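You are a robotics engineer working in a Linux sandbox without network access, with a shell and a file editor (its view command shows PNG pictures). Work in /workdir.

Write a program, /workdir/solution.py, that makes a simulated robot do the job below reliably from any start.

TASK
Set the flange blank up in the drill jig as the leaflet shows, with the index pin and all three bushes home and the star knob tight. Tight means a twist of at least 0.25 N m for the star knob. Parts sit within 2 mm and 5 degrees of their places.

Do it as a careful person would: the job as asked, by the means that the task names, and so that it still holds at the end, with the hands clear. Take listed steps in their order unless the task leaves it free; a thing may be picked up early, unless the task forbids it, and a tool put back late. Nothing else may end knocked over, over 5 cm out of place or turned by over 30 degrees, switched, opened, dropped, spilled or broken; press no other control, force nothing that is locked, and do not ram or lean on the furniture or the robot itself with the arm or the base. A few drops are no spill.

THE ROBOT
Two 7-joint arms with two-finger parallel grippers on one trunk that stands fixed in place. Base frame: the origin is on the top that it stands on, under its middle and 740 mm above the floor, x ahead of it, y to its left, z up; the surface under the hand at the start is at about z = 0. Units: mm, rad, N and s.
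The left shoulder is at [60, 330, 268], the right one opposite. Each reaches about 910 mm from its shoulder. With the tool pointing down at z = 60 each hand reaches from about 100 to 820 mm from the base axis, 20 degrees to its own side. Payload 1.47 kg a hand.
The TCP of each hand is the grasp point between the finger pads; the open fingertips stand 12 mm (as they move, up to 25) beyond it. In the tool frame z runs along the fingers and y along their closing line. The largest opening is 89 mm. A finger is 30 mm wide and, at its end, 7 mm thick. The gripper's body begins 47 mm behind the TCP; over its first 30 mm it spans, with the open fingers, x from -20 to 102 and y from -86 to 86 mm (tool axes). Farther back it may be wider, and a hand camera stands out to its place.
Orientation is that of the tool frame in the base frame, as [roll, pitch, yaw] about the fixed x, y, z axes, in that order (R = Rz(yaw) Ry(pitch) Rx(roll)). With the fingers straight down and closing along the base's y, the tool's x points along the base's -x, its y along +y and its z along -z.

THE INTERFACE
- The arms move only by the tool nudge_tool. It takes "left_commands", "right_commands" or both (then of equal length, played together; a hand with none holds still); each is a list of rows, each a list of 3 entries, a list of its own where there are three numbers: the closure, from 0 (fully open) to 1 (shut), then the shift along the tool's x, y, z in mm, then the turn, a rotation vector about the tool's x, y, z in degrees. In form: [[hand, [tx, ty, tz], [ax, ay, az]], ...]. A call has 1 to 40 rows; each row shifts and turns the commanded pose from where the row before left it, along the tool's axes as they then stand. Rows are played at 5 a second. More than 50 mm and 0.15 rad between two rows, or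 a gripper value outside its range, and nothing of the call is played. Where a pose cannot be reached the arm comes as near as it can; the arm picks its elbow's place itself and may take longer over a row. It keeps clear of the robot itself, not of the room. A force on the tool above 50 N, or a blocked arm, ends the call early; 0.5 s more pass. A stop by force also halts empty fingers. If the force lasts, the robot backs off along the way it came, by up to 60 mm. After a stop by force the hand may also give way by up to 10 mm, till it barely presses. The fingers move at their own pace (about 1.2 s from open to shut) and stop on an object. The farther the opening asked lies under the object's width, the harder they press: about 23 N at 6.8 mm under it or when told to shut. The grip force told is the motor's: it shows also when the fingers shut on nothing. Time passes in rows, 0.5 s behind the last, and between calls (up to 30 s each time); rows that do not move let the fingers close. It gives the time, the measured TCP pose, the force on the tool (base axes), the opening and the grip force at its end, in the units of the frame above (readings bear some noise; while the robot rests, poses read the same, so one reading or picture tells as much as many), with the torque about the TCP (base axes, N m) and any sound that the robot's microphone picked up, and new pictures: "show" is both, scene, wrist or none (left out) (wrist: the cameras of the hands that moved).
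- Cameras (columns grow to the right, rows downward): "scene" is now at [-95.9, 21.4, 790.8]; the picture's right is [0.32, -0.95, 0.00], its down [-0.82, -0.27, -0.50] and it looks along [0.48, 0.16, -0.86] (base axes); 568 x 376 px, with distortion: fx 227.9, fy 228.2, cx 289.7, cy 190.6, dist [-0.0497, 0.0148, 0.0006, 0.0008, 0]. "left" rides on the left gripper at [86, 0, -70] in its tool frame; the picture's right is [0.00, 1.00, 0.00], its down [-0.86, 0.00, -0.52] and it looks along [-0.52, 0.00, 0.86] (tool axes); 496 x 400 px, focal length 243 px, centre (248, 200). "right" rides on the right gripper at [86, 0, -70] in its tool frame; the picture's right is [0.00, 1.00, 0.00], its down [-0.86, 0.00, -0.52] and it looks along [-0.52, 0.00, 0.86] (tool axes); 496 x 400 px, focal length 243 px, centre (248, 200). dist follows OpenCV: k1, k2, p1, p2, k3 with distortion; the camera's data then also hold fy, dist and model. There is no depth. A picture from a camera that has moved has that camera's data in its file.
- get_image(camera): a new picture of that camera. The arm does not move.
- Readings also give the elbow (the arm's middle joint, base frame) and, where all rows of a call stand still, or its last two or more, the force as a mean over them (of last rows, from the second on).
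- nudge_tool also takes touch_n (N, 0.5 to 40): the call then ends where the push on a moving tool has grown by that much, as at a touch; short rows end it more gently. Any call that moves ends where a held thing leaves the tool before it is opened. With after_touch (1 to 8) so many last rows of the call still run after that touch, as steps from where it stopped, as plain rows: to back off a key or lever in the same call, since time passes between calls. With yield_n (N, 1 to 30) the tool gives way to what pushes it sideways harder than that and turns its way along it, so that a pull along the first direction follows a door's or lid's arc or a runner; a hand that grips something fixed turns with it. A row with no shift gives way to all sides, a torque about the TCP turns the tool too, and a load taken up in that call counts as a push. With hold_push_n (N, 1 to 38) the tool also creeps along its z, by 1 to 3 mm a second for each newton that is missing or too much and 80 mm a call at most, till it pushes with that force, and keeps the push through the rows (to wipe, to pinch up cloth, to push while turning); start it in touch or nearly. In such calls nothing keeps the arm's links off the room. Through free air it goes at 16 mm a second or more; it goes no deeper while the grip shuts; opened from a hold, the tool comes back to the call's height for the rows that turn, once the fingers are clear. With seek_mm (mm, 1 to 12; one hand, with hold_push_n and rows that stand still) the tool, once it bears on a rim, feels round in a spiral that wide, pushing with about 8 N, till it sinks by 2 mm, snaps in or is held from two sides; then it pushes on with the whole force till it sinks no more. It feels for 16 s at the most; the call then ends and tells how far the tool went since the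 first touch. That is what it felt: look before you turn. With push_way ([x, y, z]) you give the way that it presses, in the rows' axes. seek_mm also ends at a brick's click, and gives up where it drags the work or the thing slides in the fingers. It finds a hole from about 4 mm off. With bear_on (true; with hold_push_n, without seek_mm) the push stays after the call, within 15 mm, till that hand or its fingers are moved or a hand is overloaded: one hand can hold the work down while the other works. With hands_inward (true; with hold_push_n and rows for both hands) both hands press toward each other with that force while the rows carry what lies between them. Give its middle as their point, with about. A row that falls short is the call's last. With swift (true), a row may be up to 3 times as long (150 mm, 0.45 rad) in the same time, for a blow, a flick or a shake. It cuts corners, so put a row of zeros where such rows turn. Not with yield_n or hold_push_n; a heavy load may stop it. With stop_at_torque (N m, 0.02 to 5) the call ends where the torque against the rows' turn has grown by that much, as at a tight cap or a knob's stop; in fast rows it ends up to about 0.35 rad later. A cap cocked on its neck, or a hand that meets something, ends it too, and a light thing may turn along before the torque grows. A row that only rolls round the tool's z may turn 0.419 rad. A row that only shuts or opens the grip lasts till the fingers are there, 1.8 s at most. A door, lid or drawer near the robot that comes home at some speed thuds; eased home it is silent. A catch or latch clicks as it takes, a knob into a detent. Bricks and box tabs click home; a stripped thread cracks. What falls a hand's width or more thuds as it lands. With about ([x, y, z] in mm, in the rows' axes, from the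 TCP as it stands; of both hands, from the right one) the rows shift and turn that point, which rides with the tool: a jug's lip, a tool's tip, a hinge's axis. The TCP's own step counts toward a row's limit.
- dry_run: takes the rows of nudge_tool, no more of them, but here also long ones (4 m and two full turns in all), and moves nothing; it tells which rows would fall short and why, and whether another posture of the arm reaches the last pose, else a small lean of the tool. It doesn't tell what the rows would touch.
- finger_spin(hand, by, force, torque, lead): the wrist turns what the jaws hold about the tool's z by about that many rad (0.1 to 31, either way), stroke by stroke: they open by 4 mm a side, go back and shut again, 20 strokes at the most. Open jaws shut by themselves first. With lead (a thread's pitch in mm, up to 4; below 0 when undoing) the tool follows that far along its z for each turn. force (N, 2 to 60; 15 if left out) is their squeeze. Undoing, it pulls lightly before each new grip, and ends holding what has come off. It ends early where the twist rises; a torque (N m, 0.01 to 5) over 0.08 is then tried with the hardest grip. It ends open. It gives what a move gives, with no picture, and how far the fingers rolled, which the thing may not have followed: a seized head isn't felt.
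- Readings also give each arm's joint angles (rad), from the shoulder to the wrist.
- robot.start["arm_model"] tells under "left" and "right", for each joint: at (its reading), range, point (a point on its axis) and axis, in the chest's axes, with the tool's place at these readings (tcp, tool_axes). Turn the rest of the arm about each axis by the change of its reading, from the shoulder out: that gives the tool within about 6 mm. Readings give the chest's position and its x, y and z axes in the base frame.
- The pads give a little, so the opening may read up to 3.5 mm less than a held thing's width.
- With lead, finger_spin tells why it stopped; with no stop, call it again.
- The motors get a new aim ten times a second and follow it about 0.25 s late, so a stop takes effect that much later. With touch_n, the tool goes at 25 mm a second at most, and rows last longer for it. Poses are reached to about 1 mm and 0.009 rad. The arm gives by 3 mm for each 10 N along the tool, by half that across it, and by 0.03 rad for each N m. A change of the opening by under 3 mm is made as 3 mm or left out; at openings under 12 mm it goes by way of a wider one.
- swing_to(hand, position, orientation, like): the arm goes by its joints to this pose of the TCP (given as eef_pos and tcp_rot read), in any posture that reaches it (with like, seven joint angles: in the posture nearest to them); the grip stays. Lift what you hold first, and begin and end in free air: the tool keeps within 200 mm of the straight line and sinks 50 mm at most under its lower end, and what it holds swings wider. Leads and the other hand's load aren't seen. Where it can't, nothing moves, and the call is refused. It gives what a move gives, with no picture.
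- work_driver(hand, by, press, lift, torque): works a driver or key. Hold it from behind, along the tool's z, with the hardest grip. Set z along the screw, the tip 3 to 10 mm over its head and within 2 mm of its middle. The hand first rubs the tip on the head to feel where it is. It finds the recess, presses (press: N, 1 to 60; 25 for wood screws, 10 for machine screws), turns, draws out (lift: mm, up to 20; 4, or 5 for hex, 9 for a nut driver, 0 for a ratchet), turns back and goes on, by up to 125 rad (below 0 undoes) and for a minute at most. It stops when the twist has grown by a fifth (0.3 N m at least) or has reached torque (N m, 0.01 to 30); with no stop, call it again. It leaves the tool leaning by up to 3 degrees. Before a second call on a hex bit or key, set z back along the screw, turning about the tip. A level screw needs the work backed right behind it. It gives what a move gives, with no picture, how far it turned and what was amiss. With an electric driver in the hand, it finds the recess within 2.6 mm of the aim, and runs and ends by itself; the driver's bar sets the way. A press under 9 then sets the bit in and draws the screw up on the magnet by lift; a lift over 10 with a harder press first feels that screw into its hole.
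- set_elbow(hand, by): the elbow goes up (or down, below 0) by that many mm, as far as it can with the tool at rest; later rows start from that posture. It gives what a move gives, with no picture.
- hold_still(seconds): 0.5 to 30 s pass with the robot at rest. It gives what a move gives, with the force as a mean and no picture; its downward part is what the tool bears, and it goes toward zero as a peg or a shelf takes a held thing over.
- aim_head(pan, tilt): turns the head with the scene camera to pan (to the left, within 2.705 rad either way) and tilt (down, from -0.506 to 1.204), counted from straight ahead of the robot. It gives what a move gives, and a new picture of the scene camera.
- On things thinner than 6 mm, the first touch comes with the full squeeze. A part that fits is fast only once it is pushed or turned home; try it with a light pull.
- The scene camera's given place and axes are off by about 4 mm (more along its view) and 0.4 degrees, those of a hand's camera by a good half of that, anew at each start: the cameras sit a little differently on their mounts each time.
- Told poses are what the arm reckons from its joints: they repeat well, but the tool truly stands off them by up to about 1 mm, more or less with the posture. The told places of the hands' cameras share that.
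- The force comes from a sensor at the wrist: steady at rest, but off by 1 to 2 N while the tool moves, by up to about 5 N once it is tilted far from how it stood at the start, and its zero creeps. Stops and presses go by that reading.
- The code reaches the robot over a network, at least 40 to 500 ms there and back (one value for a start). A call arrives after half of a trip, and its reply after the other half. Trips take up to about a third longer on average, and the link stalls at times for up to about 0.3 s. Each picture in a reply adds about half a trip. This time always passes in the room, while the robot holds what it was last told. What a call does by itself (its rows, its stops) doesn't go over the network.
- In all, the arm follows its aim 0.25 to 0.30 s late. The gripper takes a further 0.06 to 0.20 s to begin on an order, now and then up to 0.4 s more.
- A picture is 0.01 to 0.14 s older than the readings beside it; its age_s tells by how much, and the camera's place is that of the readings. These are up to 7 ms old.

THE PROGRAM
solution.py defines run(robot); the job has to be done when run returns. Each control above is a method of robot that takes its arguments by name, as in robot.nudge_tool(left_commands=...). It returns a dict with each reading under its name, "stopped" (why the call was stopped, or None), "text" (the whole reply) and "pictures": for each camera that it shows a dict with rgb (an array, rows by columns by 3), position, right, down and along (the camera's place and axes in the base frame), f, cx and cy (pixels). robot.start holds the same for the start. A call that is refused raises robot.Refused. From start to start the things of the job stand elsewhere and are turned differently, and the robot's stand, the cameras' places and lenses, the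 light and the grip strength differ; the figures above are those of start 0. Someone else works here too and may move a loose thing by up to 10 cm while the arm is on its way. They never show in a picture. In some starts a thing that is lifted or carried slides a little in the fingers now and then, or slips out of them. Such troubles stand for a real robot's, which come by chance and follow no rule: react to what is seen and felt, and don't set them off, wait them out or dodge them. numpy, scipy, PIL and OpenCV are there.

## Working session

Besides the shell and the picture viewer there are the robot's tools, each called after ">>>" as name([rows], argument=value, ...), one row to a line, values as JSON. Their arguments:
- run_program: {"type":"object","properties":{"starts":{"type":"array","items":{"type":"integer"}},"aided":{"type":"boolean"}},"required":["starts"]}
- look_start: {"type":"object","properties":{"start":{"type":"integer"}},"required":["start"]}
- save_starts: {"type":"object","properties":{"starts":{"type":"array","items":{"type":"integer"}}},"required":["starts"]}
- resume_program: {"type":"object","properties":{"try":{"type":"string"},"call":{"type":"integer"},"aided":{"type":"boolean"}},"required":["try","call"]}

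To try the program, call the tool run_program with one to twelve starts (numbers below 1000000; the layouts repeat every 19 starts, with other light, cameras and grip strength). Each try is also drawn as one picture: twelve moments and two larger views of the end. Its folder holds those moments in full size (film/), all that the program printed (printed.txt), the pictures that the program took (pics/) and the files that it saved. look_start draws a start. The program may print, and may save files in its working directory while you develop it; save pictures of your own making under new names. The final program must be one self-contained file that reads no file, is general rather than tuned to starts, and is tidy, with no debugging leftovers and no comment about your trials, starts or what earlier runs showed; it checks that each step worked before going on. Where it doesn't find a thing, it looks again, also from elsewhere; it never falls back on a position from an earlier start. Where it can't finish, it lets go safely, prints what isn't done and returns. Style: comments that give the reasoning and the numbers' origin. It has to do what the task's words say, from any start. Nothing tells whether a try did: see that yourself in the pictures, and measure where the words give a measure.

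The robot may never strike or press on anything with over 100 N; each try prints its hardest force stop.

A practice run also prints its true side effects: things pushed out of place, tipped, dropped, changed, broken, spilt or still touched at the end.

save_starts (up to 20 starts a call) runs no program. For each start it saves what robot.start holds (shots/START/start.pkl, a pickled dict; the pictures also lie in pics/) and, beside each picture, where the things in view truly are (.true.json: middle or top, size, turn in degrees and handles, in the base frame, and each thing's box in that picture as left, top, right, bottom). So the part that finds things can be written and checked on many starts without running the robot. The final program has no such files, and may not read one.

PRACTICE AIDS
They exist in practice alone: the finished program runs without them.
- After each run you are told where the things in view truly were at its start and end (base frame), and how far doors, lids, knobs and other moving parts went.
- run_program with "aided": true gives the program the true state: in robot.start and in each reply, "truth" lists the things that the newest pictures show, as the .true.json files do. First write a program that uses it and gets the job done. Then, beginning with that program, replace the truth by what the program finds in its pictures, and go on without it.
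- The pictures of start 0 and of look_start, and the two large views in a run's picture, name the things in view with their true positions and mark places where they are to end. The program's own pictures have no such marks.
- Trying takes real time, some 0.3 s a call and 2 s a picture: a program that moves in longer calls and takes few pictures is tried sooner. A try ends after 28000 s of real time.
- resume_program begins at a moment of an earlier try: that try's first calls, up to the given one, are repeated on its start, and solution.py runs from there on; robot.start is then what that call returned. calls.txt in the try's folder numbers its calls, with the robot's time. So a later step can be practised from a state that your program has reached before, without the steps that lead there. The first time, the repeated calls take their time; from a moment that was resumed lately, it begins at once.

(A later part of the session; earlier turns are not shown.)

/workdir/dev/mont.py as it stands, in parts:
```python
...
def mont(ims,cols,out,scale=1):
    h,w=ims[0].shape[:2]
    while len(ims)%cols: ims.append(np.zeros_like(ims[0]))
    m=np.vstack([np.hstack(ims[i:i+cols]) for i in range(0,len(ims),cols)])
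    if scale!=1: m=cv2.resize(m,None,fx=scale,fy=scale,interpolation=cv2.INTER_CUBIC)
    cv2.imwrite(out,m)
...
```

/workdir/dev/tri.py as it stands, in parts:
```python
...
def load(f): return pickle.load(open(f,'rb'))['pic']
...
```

View /workdir/pics/a.png

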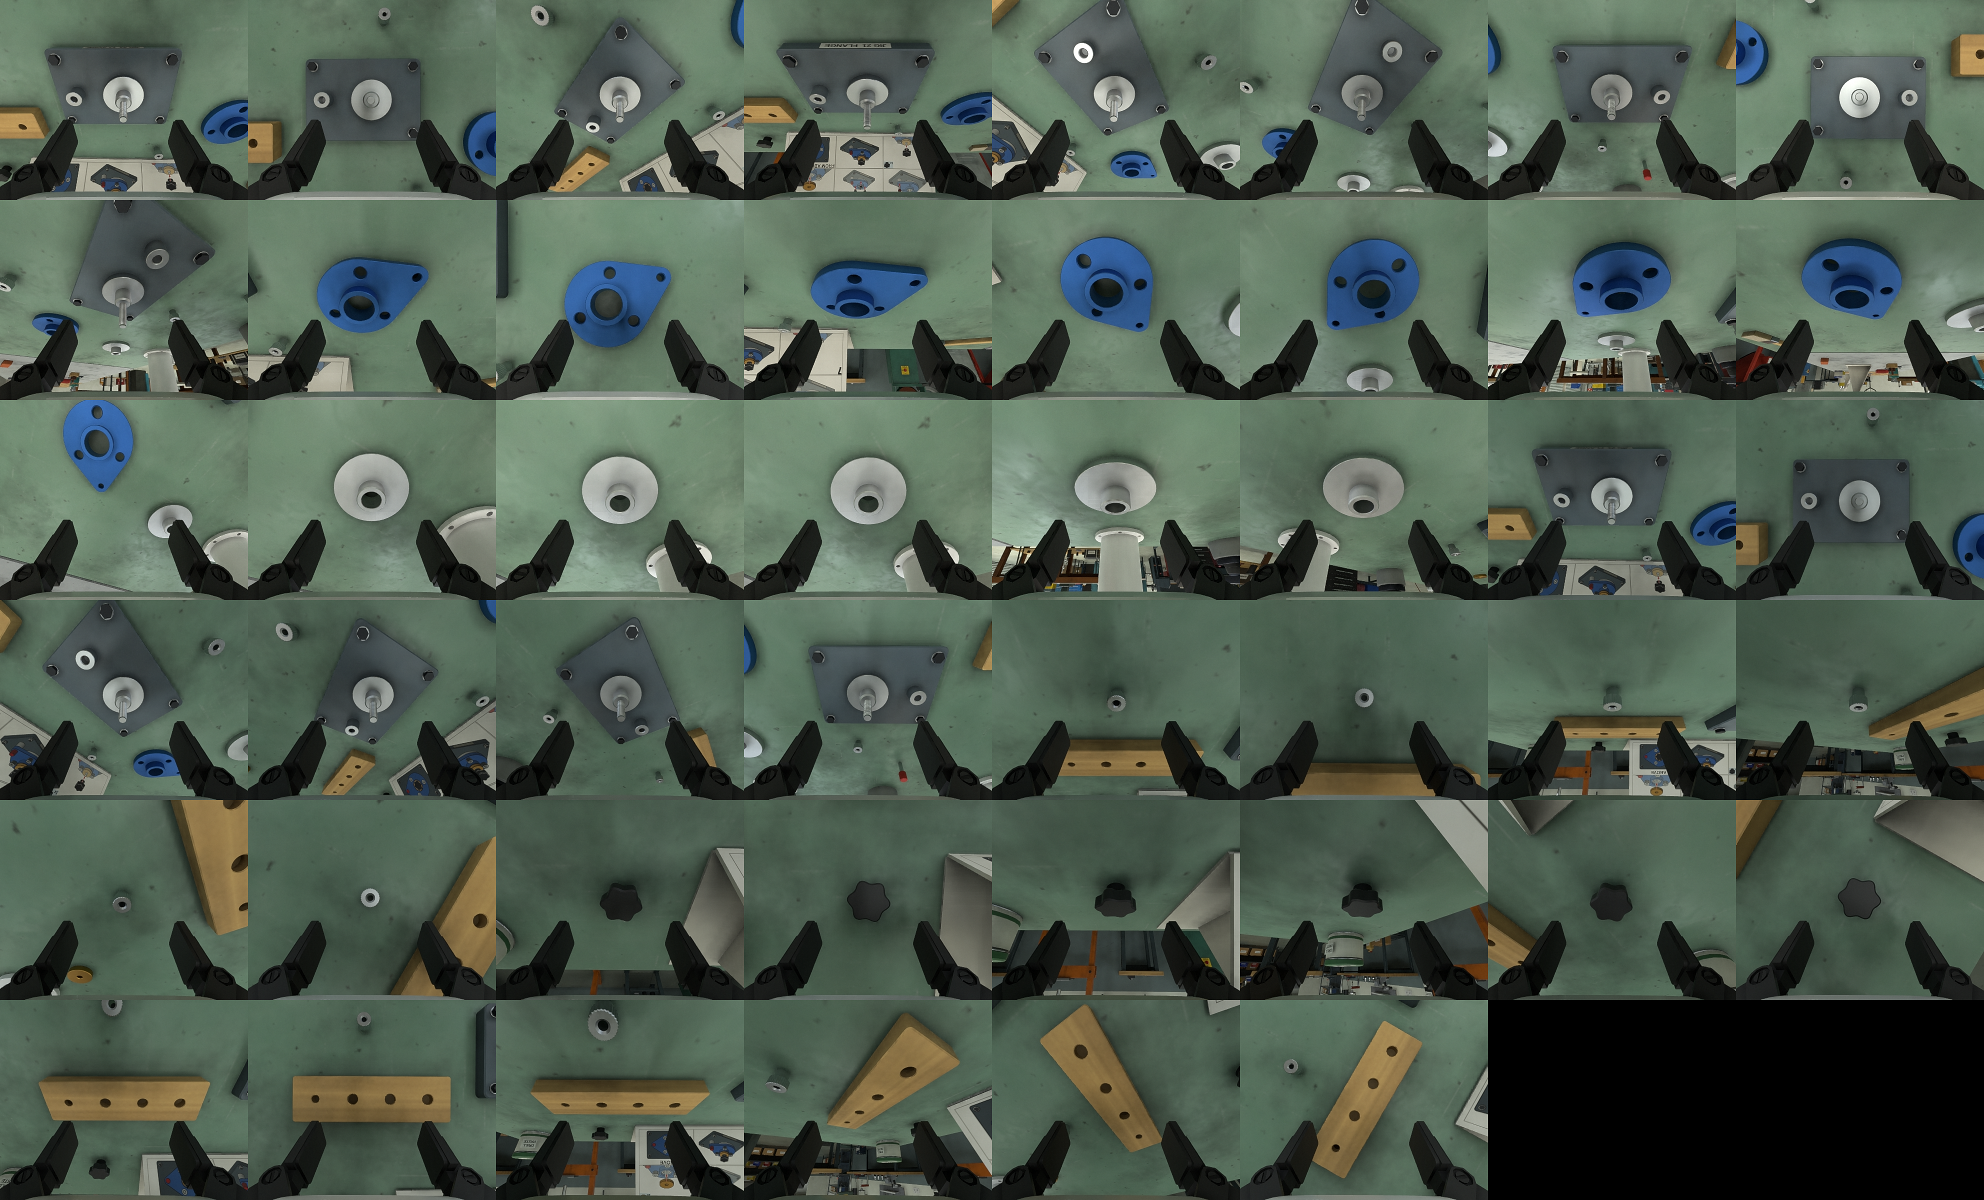

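View /workdir/runs/007_start13/film.png

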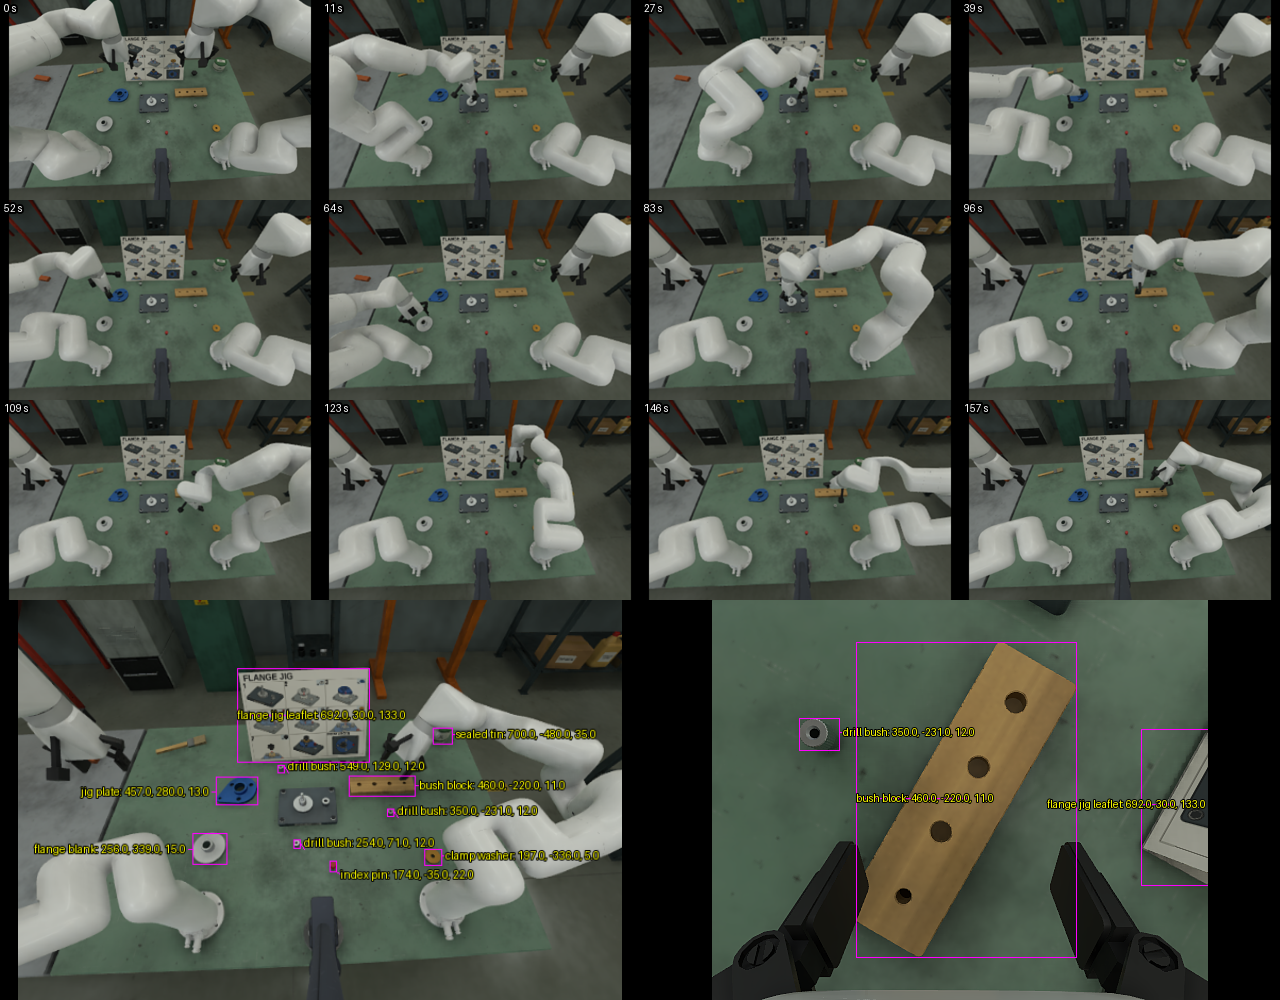

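```bash
cd /workdir; cat > dev/geo.py <<'EOF'
import pickle,glob,numpy as np,cv2,math
from scipy.spatial.transform import Rotation as Rot
from scipy.optimize import least_squares
from scipy.ndimage import map_coordinates
class V:
    def __init__(s,f):
        d=pickle.load(open(f,'rb')); p=d['pic']; s.hand=d.get('hand','left' if any(k in f for k in('jig','plate','blank')) else 'right'); s.f=p['f']; s.name=f
        s.rgb=p['rgb']; s.im=cv2.GaussianBlur(p['rgb'].astype(np.float32),(0,0),0.6)
        s.pos=np.array(p['position']); s.R=Rot.from_matrix(np.array([p['right'],p['down'],p['along']]).T).as_matrix()
        s.dark=np.zeros((400,496),np.uint8)
        cv2.fillPoly(s.dark,[np.array([[122,236],[148,236],[165,285],[125,400],[0,400],[0,360]]),np.array([[374,236],[348,236],[331,285],[371,400],[496,400],[496,360]]),np.array([[0,380],[496,380],[496,400],[0,400]])],1)
    def cam(s,m): return s.pos+s.R@m[:3], s.R@Rot.from_rotvec(m[3:]/100).as_matrix()
    def proj(s,P,m):
        o,R=s.cam(m); Q=(P-o)@R
        return Q[:,:2]/Q[:,2:]*s.f+[247.5,199.5]
def circ(x,y,z,r,n=60,a0=0,a1=2*np.pi):
    a=np.linspace(a0,a1,n,endpoint=False); c,sn=np.cos(a),np.sin(a)
    return np.c_[x+r*c,y+r*sn,np.full(n,z)],np.c_[-sn,c,0*c]
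def line(A,B,n=20):
    A=np.array(A,float);B=np.array(B,float);t=np.linspace(0,1,n)[:,None]
    return A+(B-A)*t,np.tile((B-A)/np.linalg.norm(B-A),(n,1))
def hidden(P,o,cyls):
    h=np.zeros(len(P),bool)
    for (x,y,r,z0,z1) in cyls:
        for z in np.linspace(z0,z1,12):
            t=(z-P[:,2])/(o[2]-P[:,2]); Q=P+(o-P)*t[:,None]
            h|=(z>P[:,2]+0.6)&(np.hypot(Q[:,0]-x,Q[:,1]-y)<r+1)
    return h
def fit(views,model,p0,free,mount,fit_mount=False,ranges=(6,4,2.5,2,1.5),out=None,zoom=None):
    p=dict(p0); mount={k:v.copy() for k,v in mount.items()}; hands=sorted({v.hand for v in views})
    for rg in ranges:
        obs=[]
        for v in views:
            m=mount[v.hand]; o,_=v.cam(m); curves,cyls=model(p,o); ob=[]
            for ci,(nm,(P,T),w) in enumerate(curves):
                uv=v.proj(P,m); t=v.proj(P+T*.1,m)-uv; t/=np.linalg.norm(t,axis=1)[:,None]; n=np.c_[t[:,1],-t[:,0]]
                out3=np.cross(T,[0,0,1.]); sg=np.sign(((v.proj(P+out3*.1,m)-uv)*n).sum(1)); sg[sg==0]=1; n*=sg[:,None]
                ok=(uv[:,0]>8)&(uv[:,0]<488)&(uv[:,1]>8)&(uv[:,1]<392)&~hidden(P,o,cyls)
                ok&=v.dark[np.clip(uv[:,1].astype(int),0,399),np.clip(uv[:,0].astype(int),0,495)]==0
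                if len(w)>3: ok&=w[3](P,T,o)
                ss=np.arange(-rg-.5,rg+.51,.25); S=uv[:,None]+n[:,None]*ss[None,:,None]
                prof=np.stack([map_coordinates(v.im[...,c],[S[...,1],S[...,0]],order=3,mode='nearest',prefilter=False) for c in range(3)],-1)
                d=prof[:,:-4]-prof[:,4:]; ss=ss[2:-2]
                g=d@np.array(w[:3],float) if any(w[:3]) else np.linalg.norm(d,axis=2)/1.7
                k=g.argmax(1); ok&=(k>0)&(k<len(ss)-1); k=np.clip(k,1,len(ss)-2); i=np.arange(len(k))
                a,b,c=g[i,k-1],g[i,k],g[i,k+1]; ok&=b>4
                off=ss[k]+.25*.5*(a-c)/np.minimum(a-2*b+c,-1e-6)
                ob.append((ok,(uv+n*off[:,None])[ok],n[ok]))
            obs.append(ob)
        def unpack(x):
            q=dict(p); q.update(zip(free,x)); mm=dict(mount)
            if fit_mount:
                for i,h in enumerate(hands): mm[h]=x[len(free)+6*i:len(free)+6*i+6]
            return q,mm
        def res(x,det=False):
            q,mm=unpack(x); r=[]; D={}
            for v,ob in zip(views,obs):
                curves,_=model(q,v.cam(mm[v.hand])[0])
                for (nm,(P,T),w),(ok,e,n) in zip(curves,ob):
                    rr=((v.proj(P[ok],mm[v.hand])-e)*n).sum(1); r.append(rr); D.setdefault(nm,[]).append(rr)
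            if det: return D
            if fit_mount:
                for h in hands: r.append(mm[h]/np.array([2,2,2,.4,.4,.4])*.3)
            return np.concatenate(r)
        x0=np.array([p[k] for k in free]+(sum([list(mount[h]) for h in hands],[]) if fit_mount else []),float)
        sol=least_squares(res,x0,loss='cauchy',f_scale=max(.4,rg/5),max_nfev=12); D=res(sol.x,True)
        p,mount=unpack(sol.x)
    print({k:round(float(p[k]),2) for k in free}); 
    if fit_mount: print({h:mount[h].round(2) for h in hands})
    print({k:(len(np.concatenate(v)),round(float(np.median(np.abs(np.concatenate(v)))),2)) for k,v in D.items() if len(np.concatenate(v))})
    if out:
        ims=[]
        for v in views:
            m=mount[v.hand]; x0,y0,x1,y1,k=zoom; im=cv2.resize(v.rgb[y0:y1,x0:x1,::-1],None,fx=k,fy=k,interpolation=cv2.INTER_CUBIC)
            im=(255*(im/255.)**.7).astype(np.uint8)
            for nm,(P,T),w in model(p,v.cam(m)[0])[0]:
                for u in v.proj(P,m): cv2.circle(im,(int((u[0]+.5-x0)*k),int((u[1]+.5-y0)*k)),1,(255,0,255),-1)
            ims.append(im)
        from mont import mont; mont(ims,3 if len(ims)<10 else 4,out)
    return p,mount
L=(1/3,1/3,1/3); Dk=(-1/3,-1/3,-1/3); ANY=(0,0,0)
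far=lambda P,T,o: ((np.cross(T,[0,0,1.])*(o-P)).sum(1)<0)
near=lambda P,T,o: ((np.cross(T,[0,0,1.])*(o-P)).sum(1)>0)
def place(curves,x,y,a):
    R=Rot.from_rotvec([0,0,a/100]).as_matrix()
    return [(nm,(P@R.T+[x,y,0],T@R.T),w) for nm,(P,T),w in curves]
EOF
cat > dev/g1.py <<'EOF'
from geo import *
def jig(p,o):
    c=[('seat',circ(0,0,p['zs'],p['rs']),L),('post',circ(p['d'],0,p['zp'],p['rp'],30),L),('hole',circ(p['d'],0,p['zh'],p['rh'],20),Dk),('stud',circ(0,0,p['zt'],p['rt'],20),ANY+(far,))]
    G=(-1,1,0,far); G=(.6,-1,.4,far)
    x0,x1,w,z=p['x0'],p['x1'],p['w'],p['zb']
    c+=[('b',line([x0+10,-w,z],[x1-10,-w,z]),G),('b',line([x1,-w+10,z],[x1,w-10,z]),G),('b',line([x1-10,w,z],[x0+10,w,z]),G),('b',line([x0,w-10,z],[x0,-w+10,z]),G)]
    return place(c,p['x'],p['y'],p['a']),[(p['x'],p['y'],12,20,45),(p['x'],p['y'],5,45,p['zt']-1)]
if __name__=='__main__':
  M={'left':np.zeros(6),'right':np.zeros(6)}
  p0=dict(x=388,y=53,a=-157,d=74,zs=20,rs=32.5,zp=34,rp=12,zh=34,rh=5,zt=81,rt=4,x0=-80,x1=108,w=67,zb=14)
  from tri import *
  vs=[V(f) for f in sorted(glob.glob('../runs/007_start13/shot*jig.pkl'))]
  p,M=fit(vs,jig,p0,['x','y','a'],M,ranges=(12,8,6))
  p,M=fit(vs,jig,p,list(p0),M,True,out='../pics/a.png',zoom=(110,100,386,300,2))
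  vs=[V(f) for f in sorted(glob.glob('../runs/007_start13/shot*jigR.pkl'))]
  p2,M=fit(vs,jig,p,list(p0),M,True)
  pickle.dump(M,open('M13.pkl','wb'))
  vs=[V(f) for f in sorted(glob.glob('../runs/004_start1/shot*jig.pkl'))]
  p.update(x=338.5,y=101)
  p2,M=fit(vs,jig,p,list(p0),{'left':np.zeros(6),'right':np.zeros(6)},True)
  pickle.dump(M,open('M1.pkl','wb'))
EOF
cd dev; time python3 g1.py
```

```text
{'x': 391.07, 'y': 50.29, 'a': -157.2}
{'seat': (497, 1.2), 'post': (270, 1.31), 'hole': (180, 1.43), 'stud': (107, 2.37), 'b': (167, 0.7)}
{'x': 390.96, 'y': 50.56, 'a': -157.99, 'd': 85.86, 'zs': 23.45, 'rs': 36.99, 'zp': 35.02, 'rp': 13.72, 'zh': 34.03, 'rh': 6.17, 'zt': 88.39, 'rt': 4.71, 'x0': -93.33, 'x1': 126.24, 'w': 78.44, 'zb': 11.22}
{'left': array([ 2.340e+00,  1.820e+00, -2.872e+01, -1.000e-02, -6.200e-01,
        6.100e-01])}
{'seat': (505, 0.19), 'post': (270, 0.17), 'hole': (167, 0.4), 'stud': (110, 0.28), 'b': (181, 0.21)}
{'x': 390.24, 'y': 49.44, 'a': -156.15, 'd': 87.2, 'zs': 22.8, 'rs': 37.58, 'zp': 34.29, 'rp': 13.92, 'zh': 32.53, 'rh': 4.41, 'zt': 88.8, 'rt': 4.9, 'x0': -78.91, 'x1': 217.82, 'w': 77.22, 'zb': 12.91}
{'right': array([ -0.23,   1.74, -30.45,   0.6 ,   0.17,  -1.11])}
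{'seat': (335, 0.12), 'post': (180, 0.17), 'hole': (26, 0.2), 'stud': (67, 0.11), 'b': (7, 0.19)}
{'x': 338.19, 'y': 101.01, 'a': -158.69, 'd': 86.98, 'zs': 24.05, 'rs': 31.57, 'zp': 33.8, 'rp': 9.49, 'zh': 34.19, 'rh': 2.21, 'zt': 95.21, 'rt': 0.88, 'x0': -164.55, 'x1': 40.19, 'w': 68.58, 'zb': 7.69}
{'left': array([ 0.69, -3.22,  0.74, -1.06, -0.28,  1.33])}
{'seat': (328, 0.24), 'post': (35, 0.49), 'hole': (51, 0.39), 'stud': (27, 0.4), 'b': (4, 0.34)}
real	0m17.626s
user	0m22.524s
sys	0m0.322s
```

View /workdir/pics/a.png

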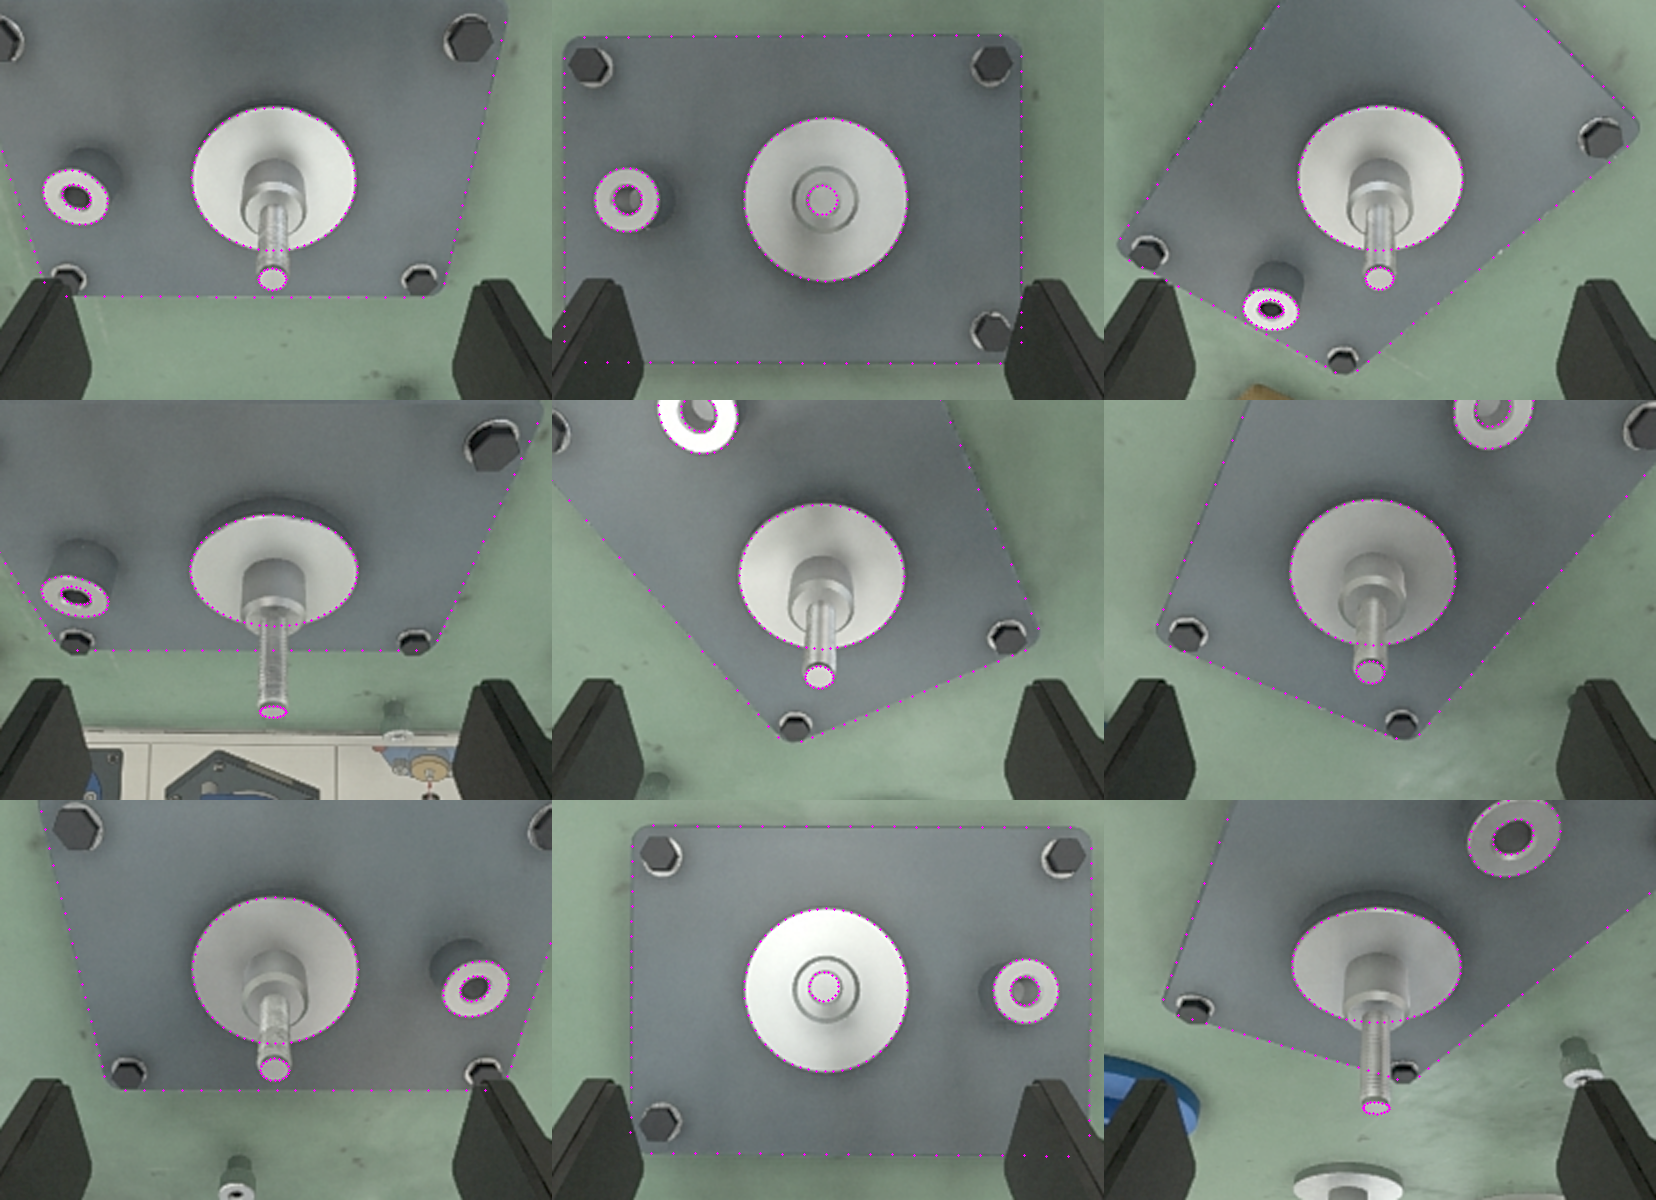

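```bash
cd /workdir/dev; python3 - <<'EOF'
import pickle
for s in (1,13):
    d=pickle.load(open(f'../shots/{s}/start.pkl','rb'))
    for h in('left','right'): pickle.dump({'pic':d['pictures'][h],'hand':h},open(f'start{s}_{h}.pkl','wb'))
EOF
sed -i 's|r.append(mm\[h\]/np.array(\[2,2,2,.4,.4,.4\])\*.3)|r+= [mm[h]/np.array([2,2,2,.4,.4,.4])*.1]*30|' geo.py
cat > g2.py <<'EOF'
from geo import *
from g1 import jig
M={'left':np.zeros(6),'right':np.zeros(6)}
p0=dict(x=391,y=50,a=-157,d=74,zs=22,rs=32,zp=34,rp=12,zh=34,rh=5.3,zt=81,rt=4,x0=-80,x1=109,w=67.5,zb=14)
vs=[V(f) for f in sorted(glob.glob('../runs/007_start13/shot*jig*.pkl'))]
p,M=fit(vs,jig,p0,list(p0),M,ranges=(6,4,3))
vs+=[V('start13_left.pkl'),V('start13_right.pkl')]
p,M=fit(vs,jig,p,list(p0),M,True)
pickle.dump(M,open('M13.pkl','wb'))
for h in M:
    fit([v for v in vs if v.hand==h],jig,p,list(p0),M,True,ranges=(2,1.5))
vs=[V(f) for f in sorted(glob.glob('../runs/004_start1/shot*jig.pkl'))]+[V('start1_left.pkl')]
p.update(x=338.5,y=101)
p2,M=fit(vs,jig,p,['x','y','a'],{'left':np.zeros(6),'right':np.zeros(6)},True)
p2,M=fit(vs,jig,p2,list(p0),M,True)
pickle.dump(M,open('M1.pkl','wb'))
EOF
python3 g2.py
```

```text
{'x': 389.89, 'y': 49.52, 'a': -157.26, 'd': 74.59, 'zs': 23.91, 'rs': 32.21, 'zp': 33.73, 'rp': 11.9, 'zh': 33.14, 'rh': 5.19, 'zt': 79.78, 'rt': 4.36, 'x0': -81.32, 'x1': 108.84, 'w': 67.97, 'zb': 13.11}
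{'seat': (779, 0.4), 'post': (403, 0.61), 'hole': (268, 0.74), 'stud': (159, 0.53), 'b': (207, 0.54)}
{'x': 390.61, 'y': 50.49, 'a': -157.48, 'd': 73.84, 'zs': 25.02, 'rs': 31.86, 'zp': 35.07, 'rp': 11.69, 'zh': 34.39, 'rh': 5.42, 'zt': 80.97, 'rt': 3.89, 'x0': -80.12, 'x1': 108.27, 'w': 67.21, 'zb': 15.15}
{'left': array([ 1.61,  0.67,  0.38, -0.46, -0.39,  0.12]), 'right': array([-0.15,  0.6 ,  3.27, -0.11,  0.24, -0.45])}
{'seat': (851, 0.26), 'post': (498, 0.27), 'hole': (316, 0.39), 'stud': (157, 0.29), 'b': (210, 0.22)}
{'x': 390.68, 'y': 50.63, 'a': -157.25, 'd': 73.59, 'zs': 25.06, 'rs': 31.71, 'zp': 34.96, 'rp': 11.73, 'zh': 34.22, 'rh': 5.33, 'zt': 80.76, 'rt': 3.93, 'x0': -79.71, 'x1': 108.03, 'w': 66.94, 'zb': 14.99}
{'left': array([ 1.41,  1.08,  1.27, -0.23, -0.27, -0.07])}
{'seat': (556, 0.2), 'post': (299, 0.19), 'hole': (184, 0.41), 'stud': (109, 0.23), 'b': (181, 0.19)}
{'x': 389.88, 'y': 49.38, 'a': -157.56, 'd': 74.02, 'zs': 24.67, 'rs': 31.92, 'zp': 34.56, 'rp': 11.81, 'zh': 33.86, 'rh': 5.15, 'zt': 80.65, 'rt': 4.05, 'x0': -80.23, 'x1': 108.93, 'w': 67.46, 'zb': 14.13}
{'right': array([ 1.03,  0.76,  1.28,  0.25, -0.54,  0.06])}
{'seat': (391, 0.13), 'post': (210, 0.16), 'hole': (133, 0.29), 'stud': (75, 0.12), 'b': (34, 0.16)}
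{'x': 337.85, 'y': 100.93, 'a': -156.52}
{'left': array([-0.7 , -1.27, -1.77, -0.33,  0.41,  0.36])}
{'seat': (364, 0.29), 'post': (207, 0.36), 'hole': (137, 0.41), 'stud': (66, 0.42), 'b': (164, 0.34)}
{'x': 337.85, 'y': 100.86, 'a': -156.76, 'd': 73.7, 'zs': 24.11, 'rs': 31.74, 'zp': 33.8, 'rp': 11.76, 'zh': 33.36, 'rh': 5.31, 'zt': 79.94, 'rt': 3.76, 'x0': -80.28, 'x1': 108.64, 'w': 67.53, 'zb': 13.39}
{'left': array([-0.27, -1.68, -0.25, -0.28,  0.17,  0.46])}
{'seat': (363, 0.23), 'post': (210, 0.26), 'hole': (138, 0.39), 'stud': (67, 0.42), 'b': (162, 0.32)}
```

```bash
cd /workdir/dev; cat > g3.py <<'EOF'
from geo import *
M=pickle.load(open('M13.pkl','rb')); M['left']=np.array([1.41,1.08,1.0,-.23,-.27,-.07]); M['right']=np.array([1.03,.76,1.28,.25,-.54,.06])
BL=(-.5,-.5,1)
def plate(p,o):
    al=math.acos((p['R']-p['rt'])/p['d']); z=p['z']
    c=[('out',circ(0,0,z,p['R'],60,al,2*np.pi-al),(-.6,-.3,.9,far)),('tail',circ(p['d'],0,z,p['rt'],12,-al,al),(-.6,-.3,.9,far)),
       ('ih',circ(p['d'],0,z,p['ri'],20),(0,-.4,-.6))]
    for a in (60,180,300): c.append(('bh',circ(p['rb']*math.cos(math.radians(a)),p['rb']*math.sin(math.radians(a)),z,p['rh'],24),(0,-.4,-.6)))
    c+=[('ci',circ(0,0,p['zc'],p['ci'],40),(0,-.4,-.6)),('co',circ(0,0,p['zc'],p['co'],40),(0,.4,.6,near))]
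    return place(c,p['x'],p['y'],p['a']),[(p['x'],p['y'],23,12.7,p['zc']-1)]
vs=[V(f) for f in sorted(glob.glob('../runs/007_start13/shot*plate.pkl'))]
a=math.radians(117)
p0=dict(x=457-16.5*math.cos(a),y=280-16.5*math.sin(a),a=a*100,R=54,rt=13,d=74,z=12,ri=5.5,rb=38,rh=7.3,zc=26,ci=17.5,co=23)
p,_=fit(vs,plate,p0,list(p0),M,out='../pics/a.png',zoom=(110,70,386,300,2))
def blank(p,o):
    c=[('out',circ(0,0,p['z'],p['R']),L),('bore',circ(0,0,p['zh'],p['ri'],40),Dk),('hub',circ(0,0,p['zh'],p['ro'],40),ANY+(near,))]
    return place(c,p['x'],p['y'],0),[(p['x'],p['y'],18,p['z']+1,p['zh']-1)]
vs=[V(f) for f in sorted(glob.glob('../runs/007_start13/shot*blank.pkl'))]
p0=dict(x=256,y=339,z=10,R=50,zh=30,ri=12,ro=17)
p,_=fit(vs,blank,p0,list(p0),M,out='../pics/b.png',zoom=(150,90,346,270,3))
def bush(p,o):
    c=[('out',circ(0,0,p['z'],p['R']),L),('bore',circ(0,0,p['z'],p['ri'],40),Dk),('low',circ(0,0,11,10,20),(0,0,0,lambda P,T,o:np.zeros(len(P),bool))),('low',circ(0,0,0,7,20),(0,0,0,lambda P,T,o:np.zeros(len(P),bool)))]
    return place(c,p['x'],p['y'],0),[]
vs=[V(f) for f in sorted(glob.glob('../runs/007_start13/shot*bush.pkl'))]
p0=dict(x=350,y=-231,z=23,R=10,ri=5)
p,_=fit(vs,bush,p0,list(p0),M,out='../pics/c.png',zoom=(208,160,288,240,7))
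EOF
python3 g3.py
```

```text
{'x': 465.72, 'y': 265.91, 'a': 203.8, 'R': 53.71, 'rt': 12.97, 'd': 73.59, 'z': 11.23, 'ri': 4.95, 'rb': 38.79, 'rh': 6.93, 'zc': 25.48, 'ci': 18.03, 'co': 23.66}
{'out': (295, 0.29), 'tail': (77, 0.22), 'ih': (132, 0.25), 'bh': (384, 0.35), 'ci': (279, 0.31), 'co': (99, 0.32)}
{'x': 257.27, 'y': 340.15, 'z': 9.92, 'R': 49.52, 'zh': 29.73, 'ri': 11.87, 'ro': 16.51}
{'out': (292, 0.21), 'bore': (200, 0.25), 'hub': (69, 0.3)}
{'x': 349.92, 'y': -231.25, 'z': 22.65, 'R': 9.45, 'ri': 4.79}
{'out': (356, 0.33), 'bore': (201, 0.26)}
```

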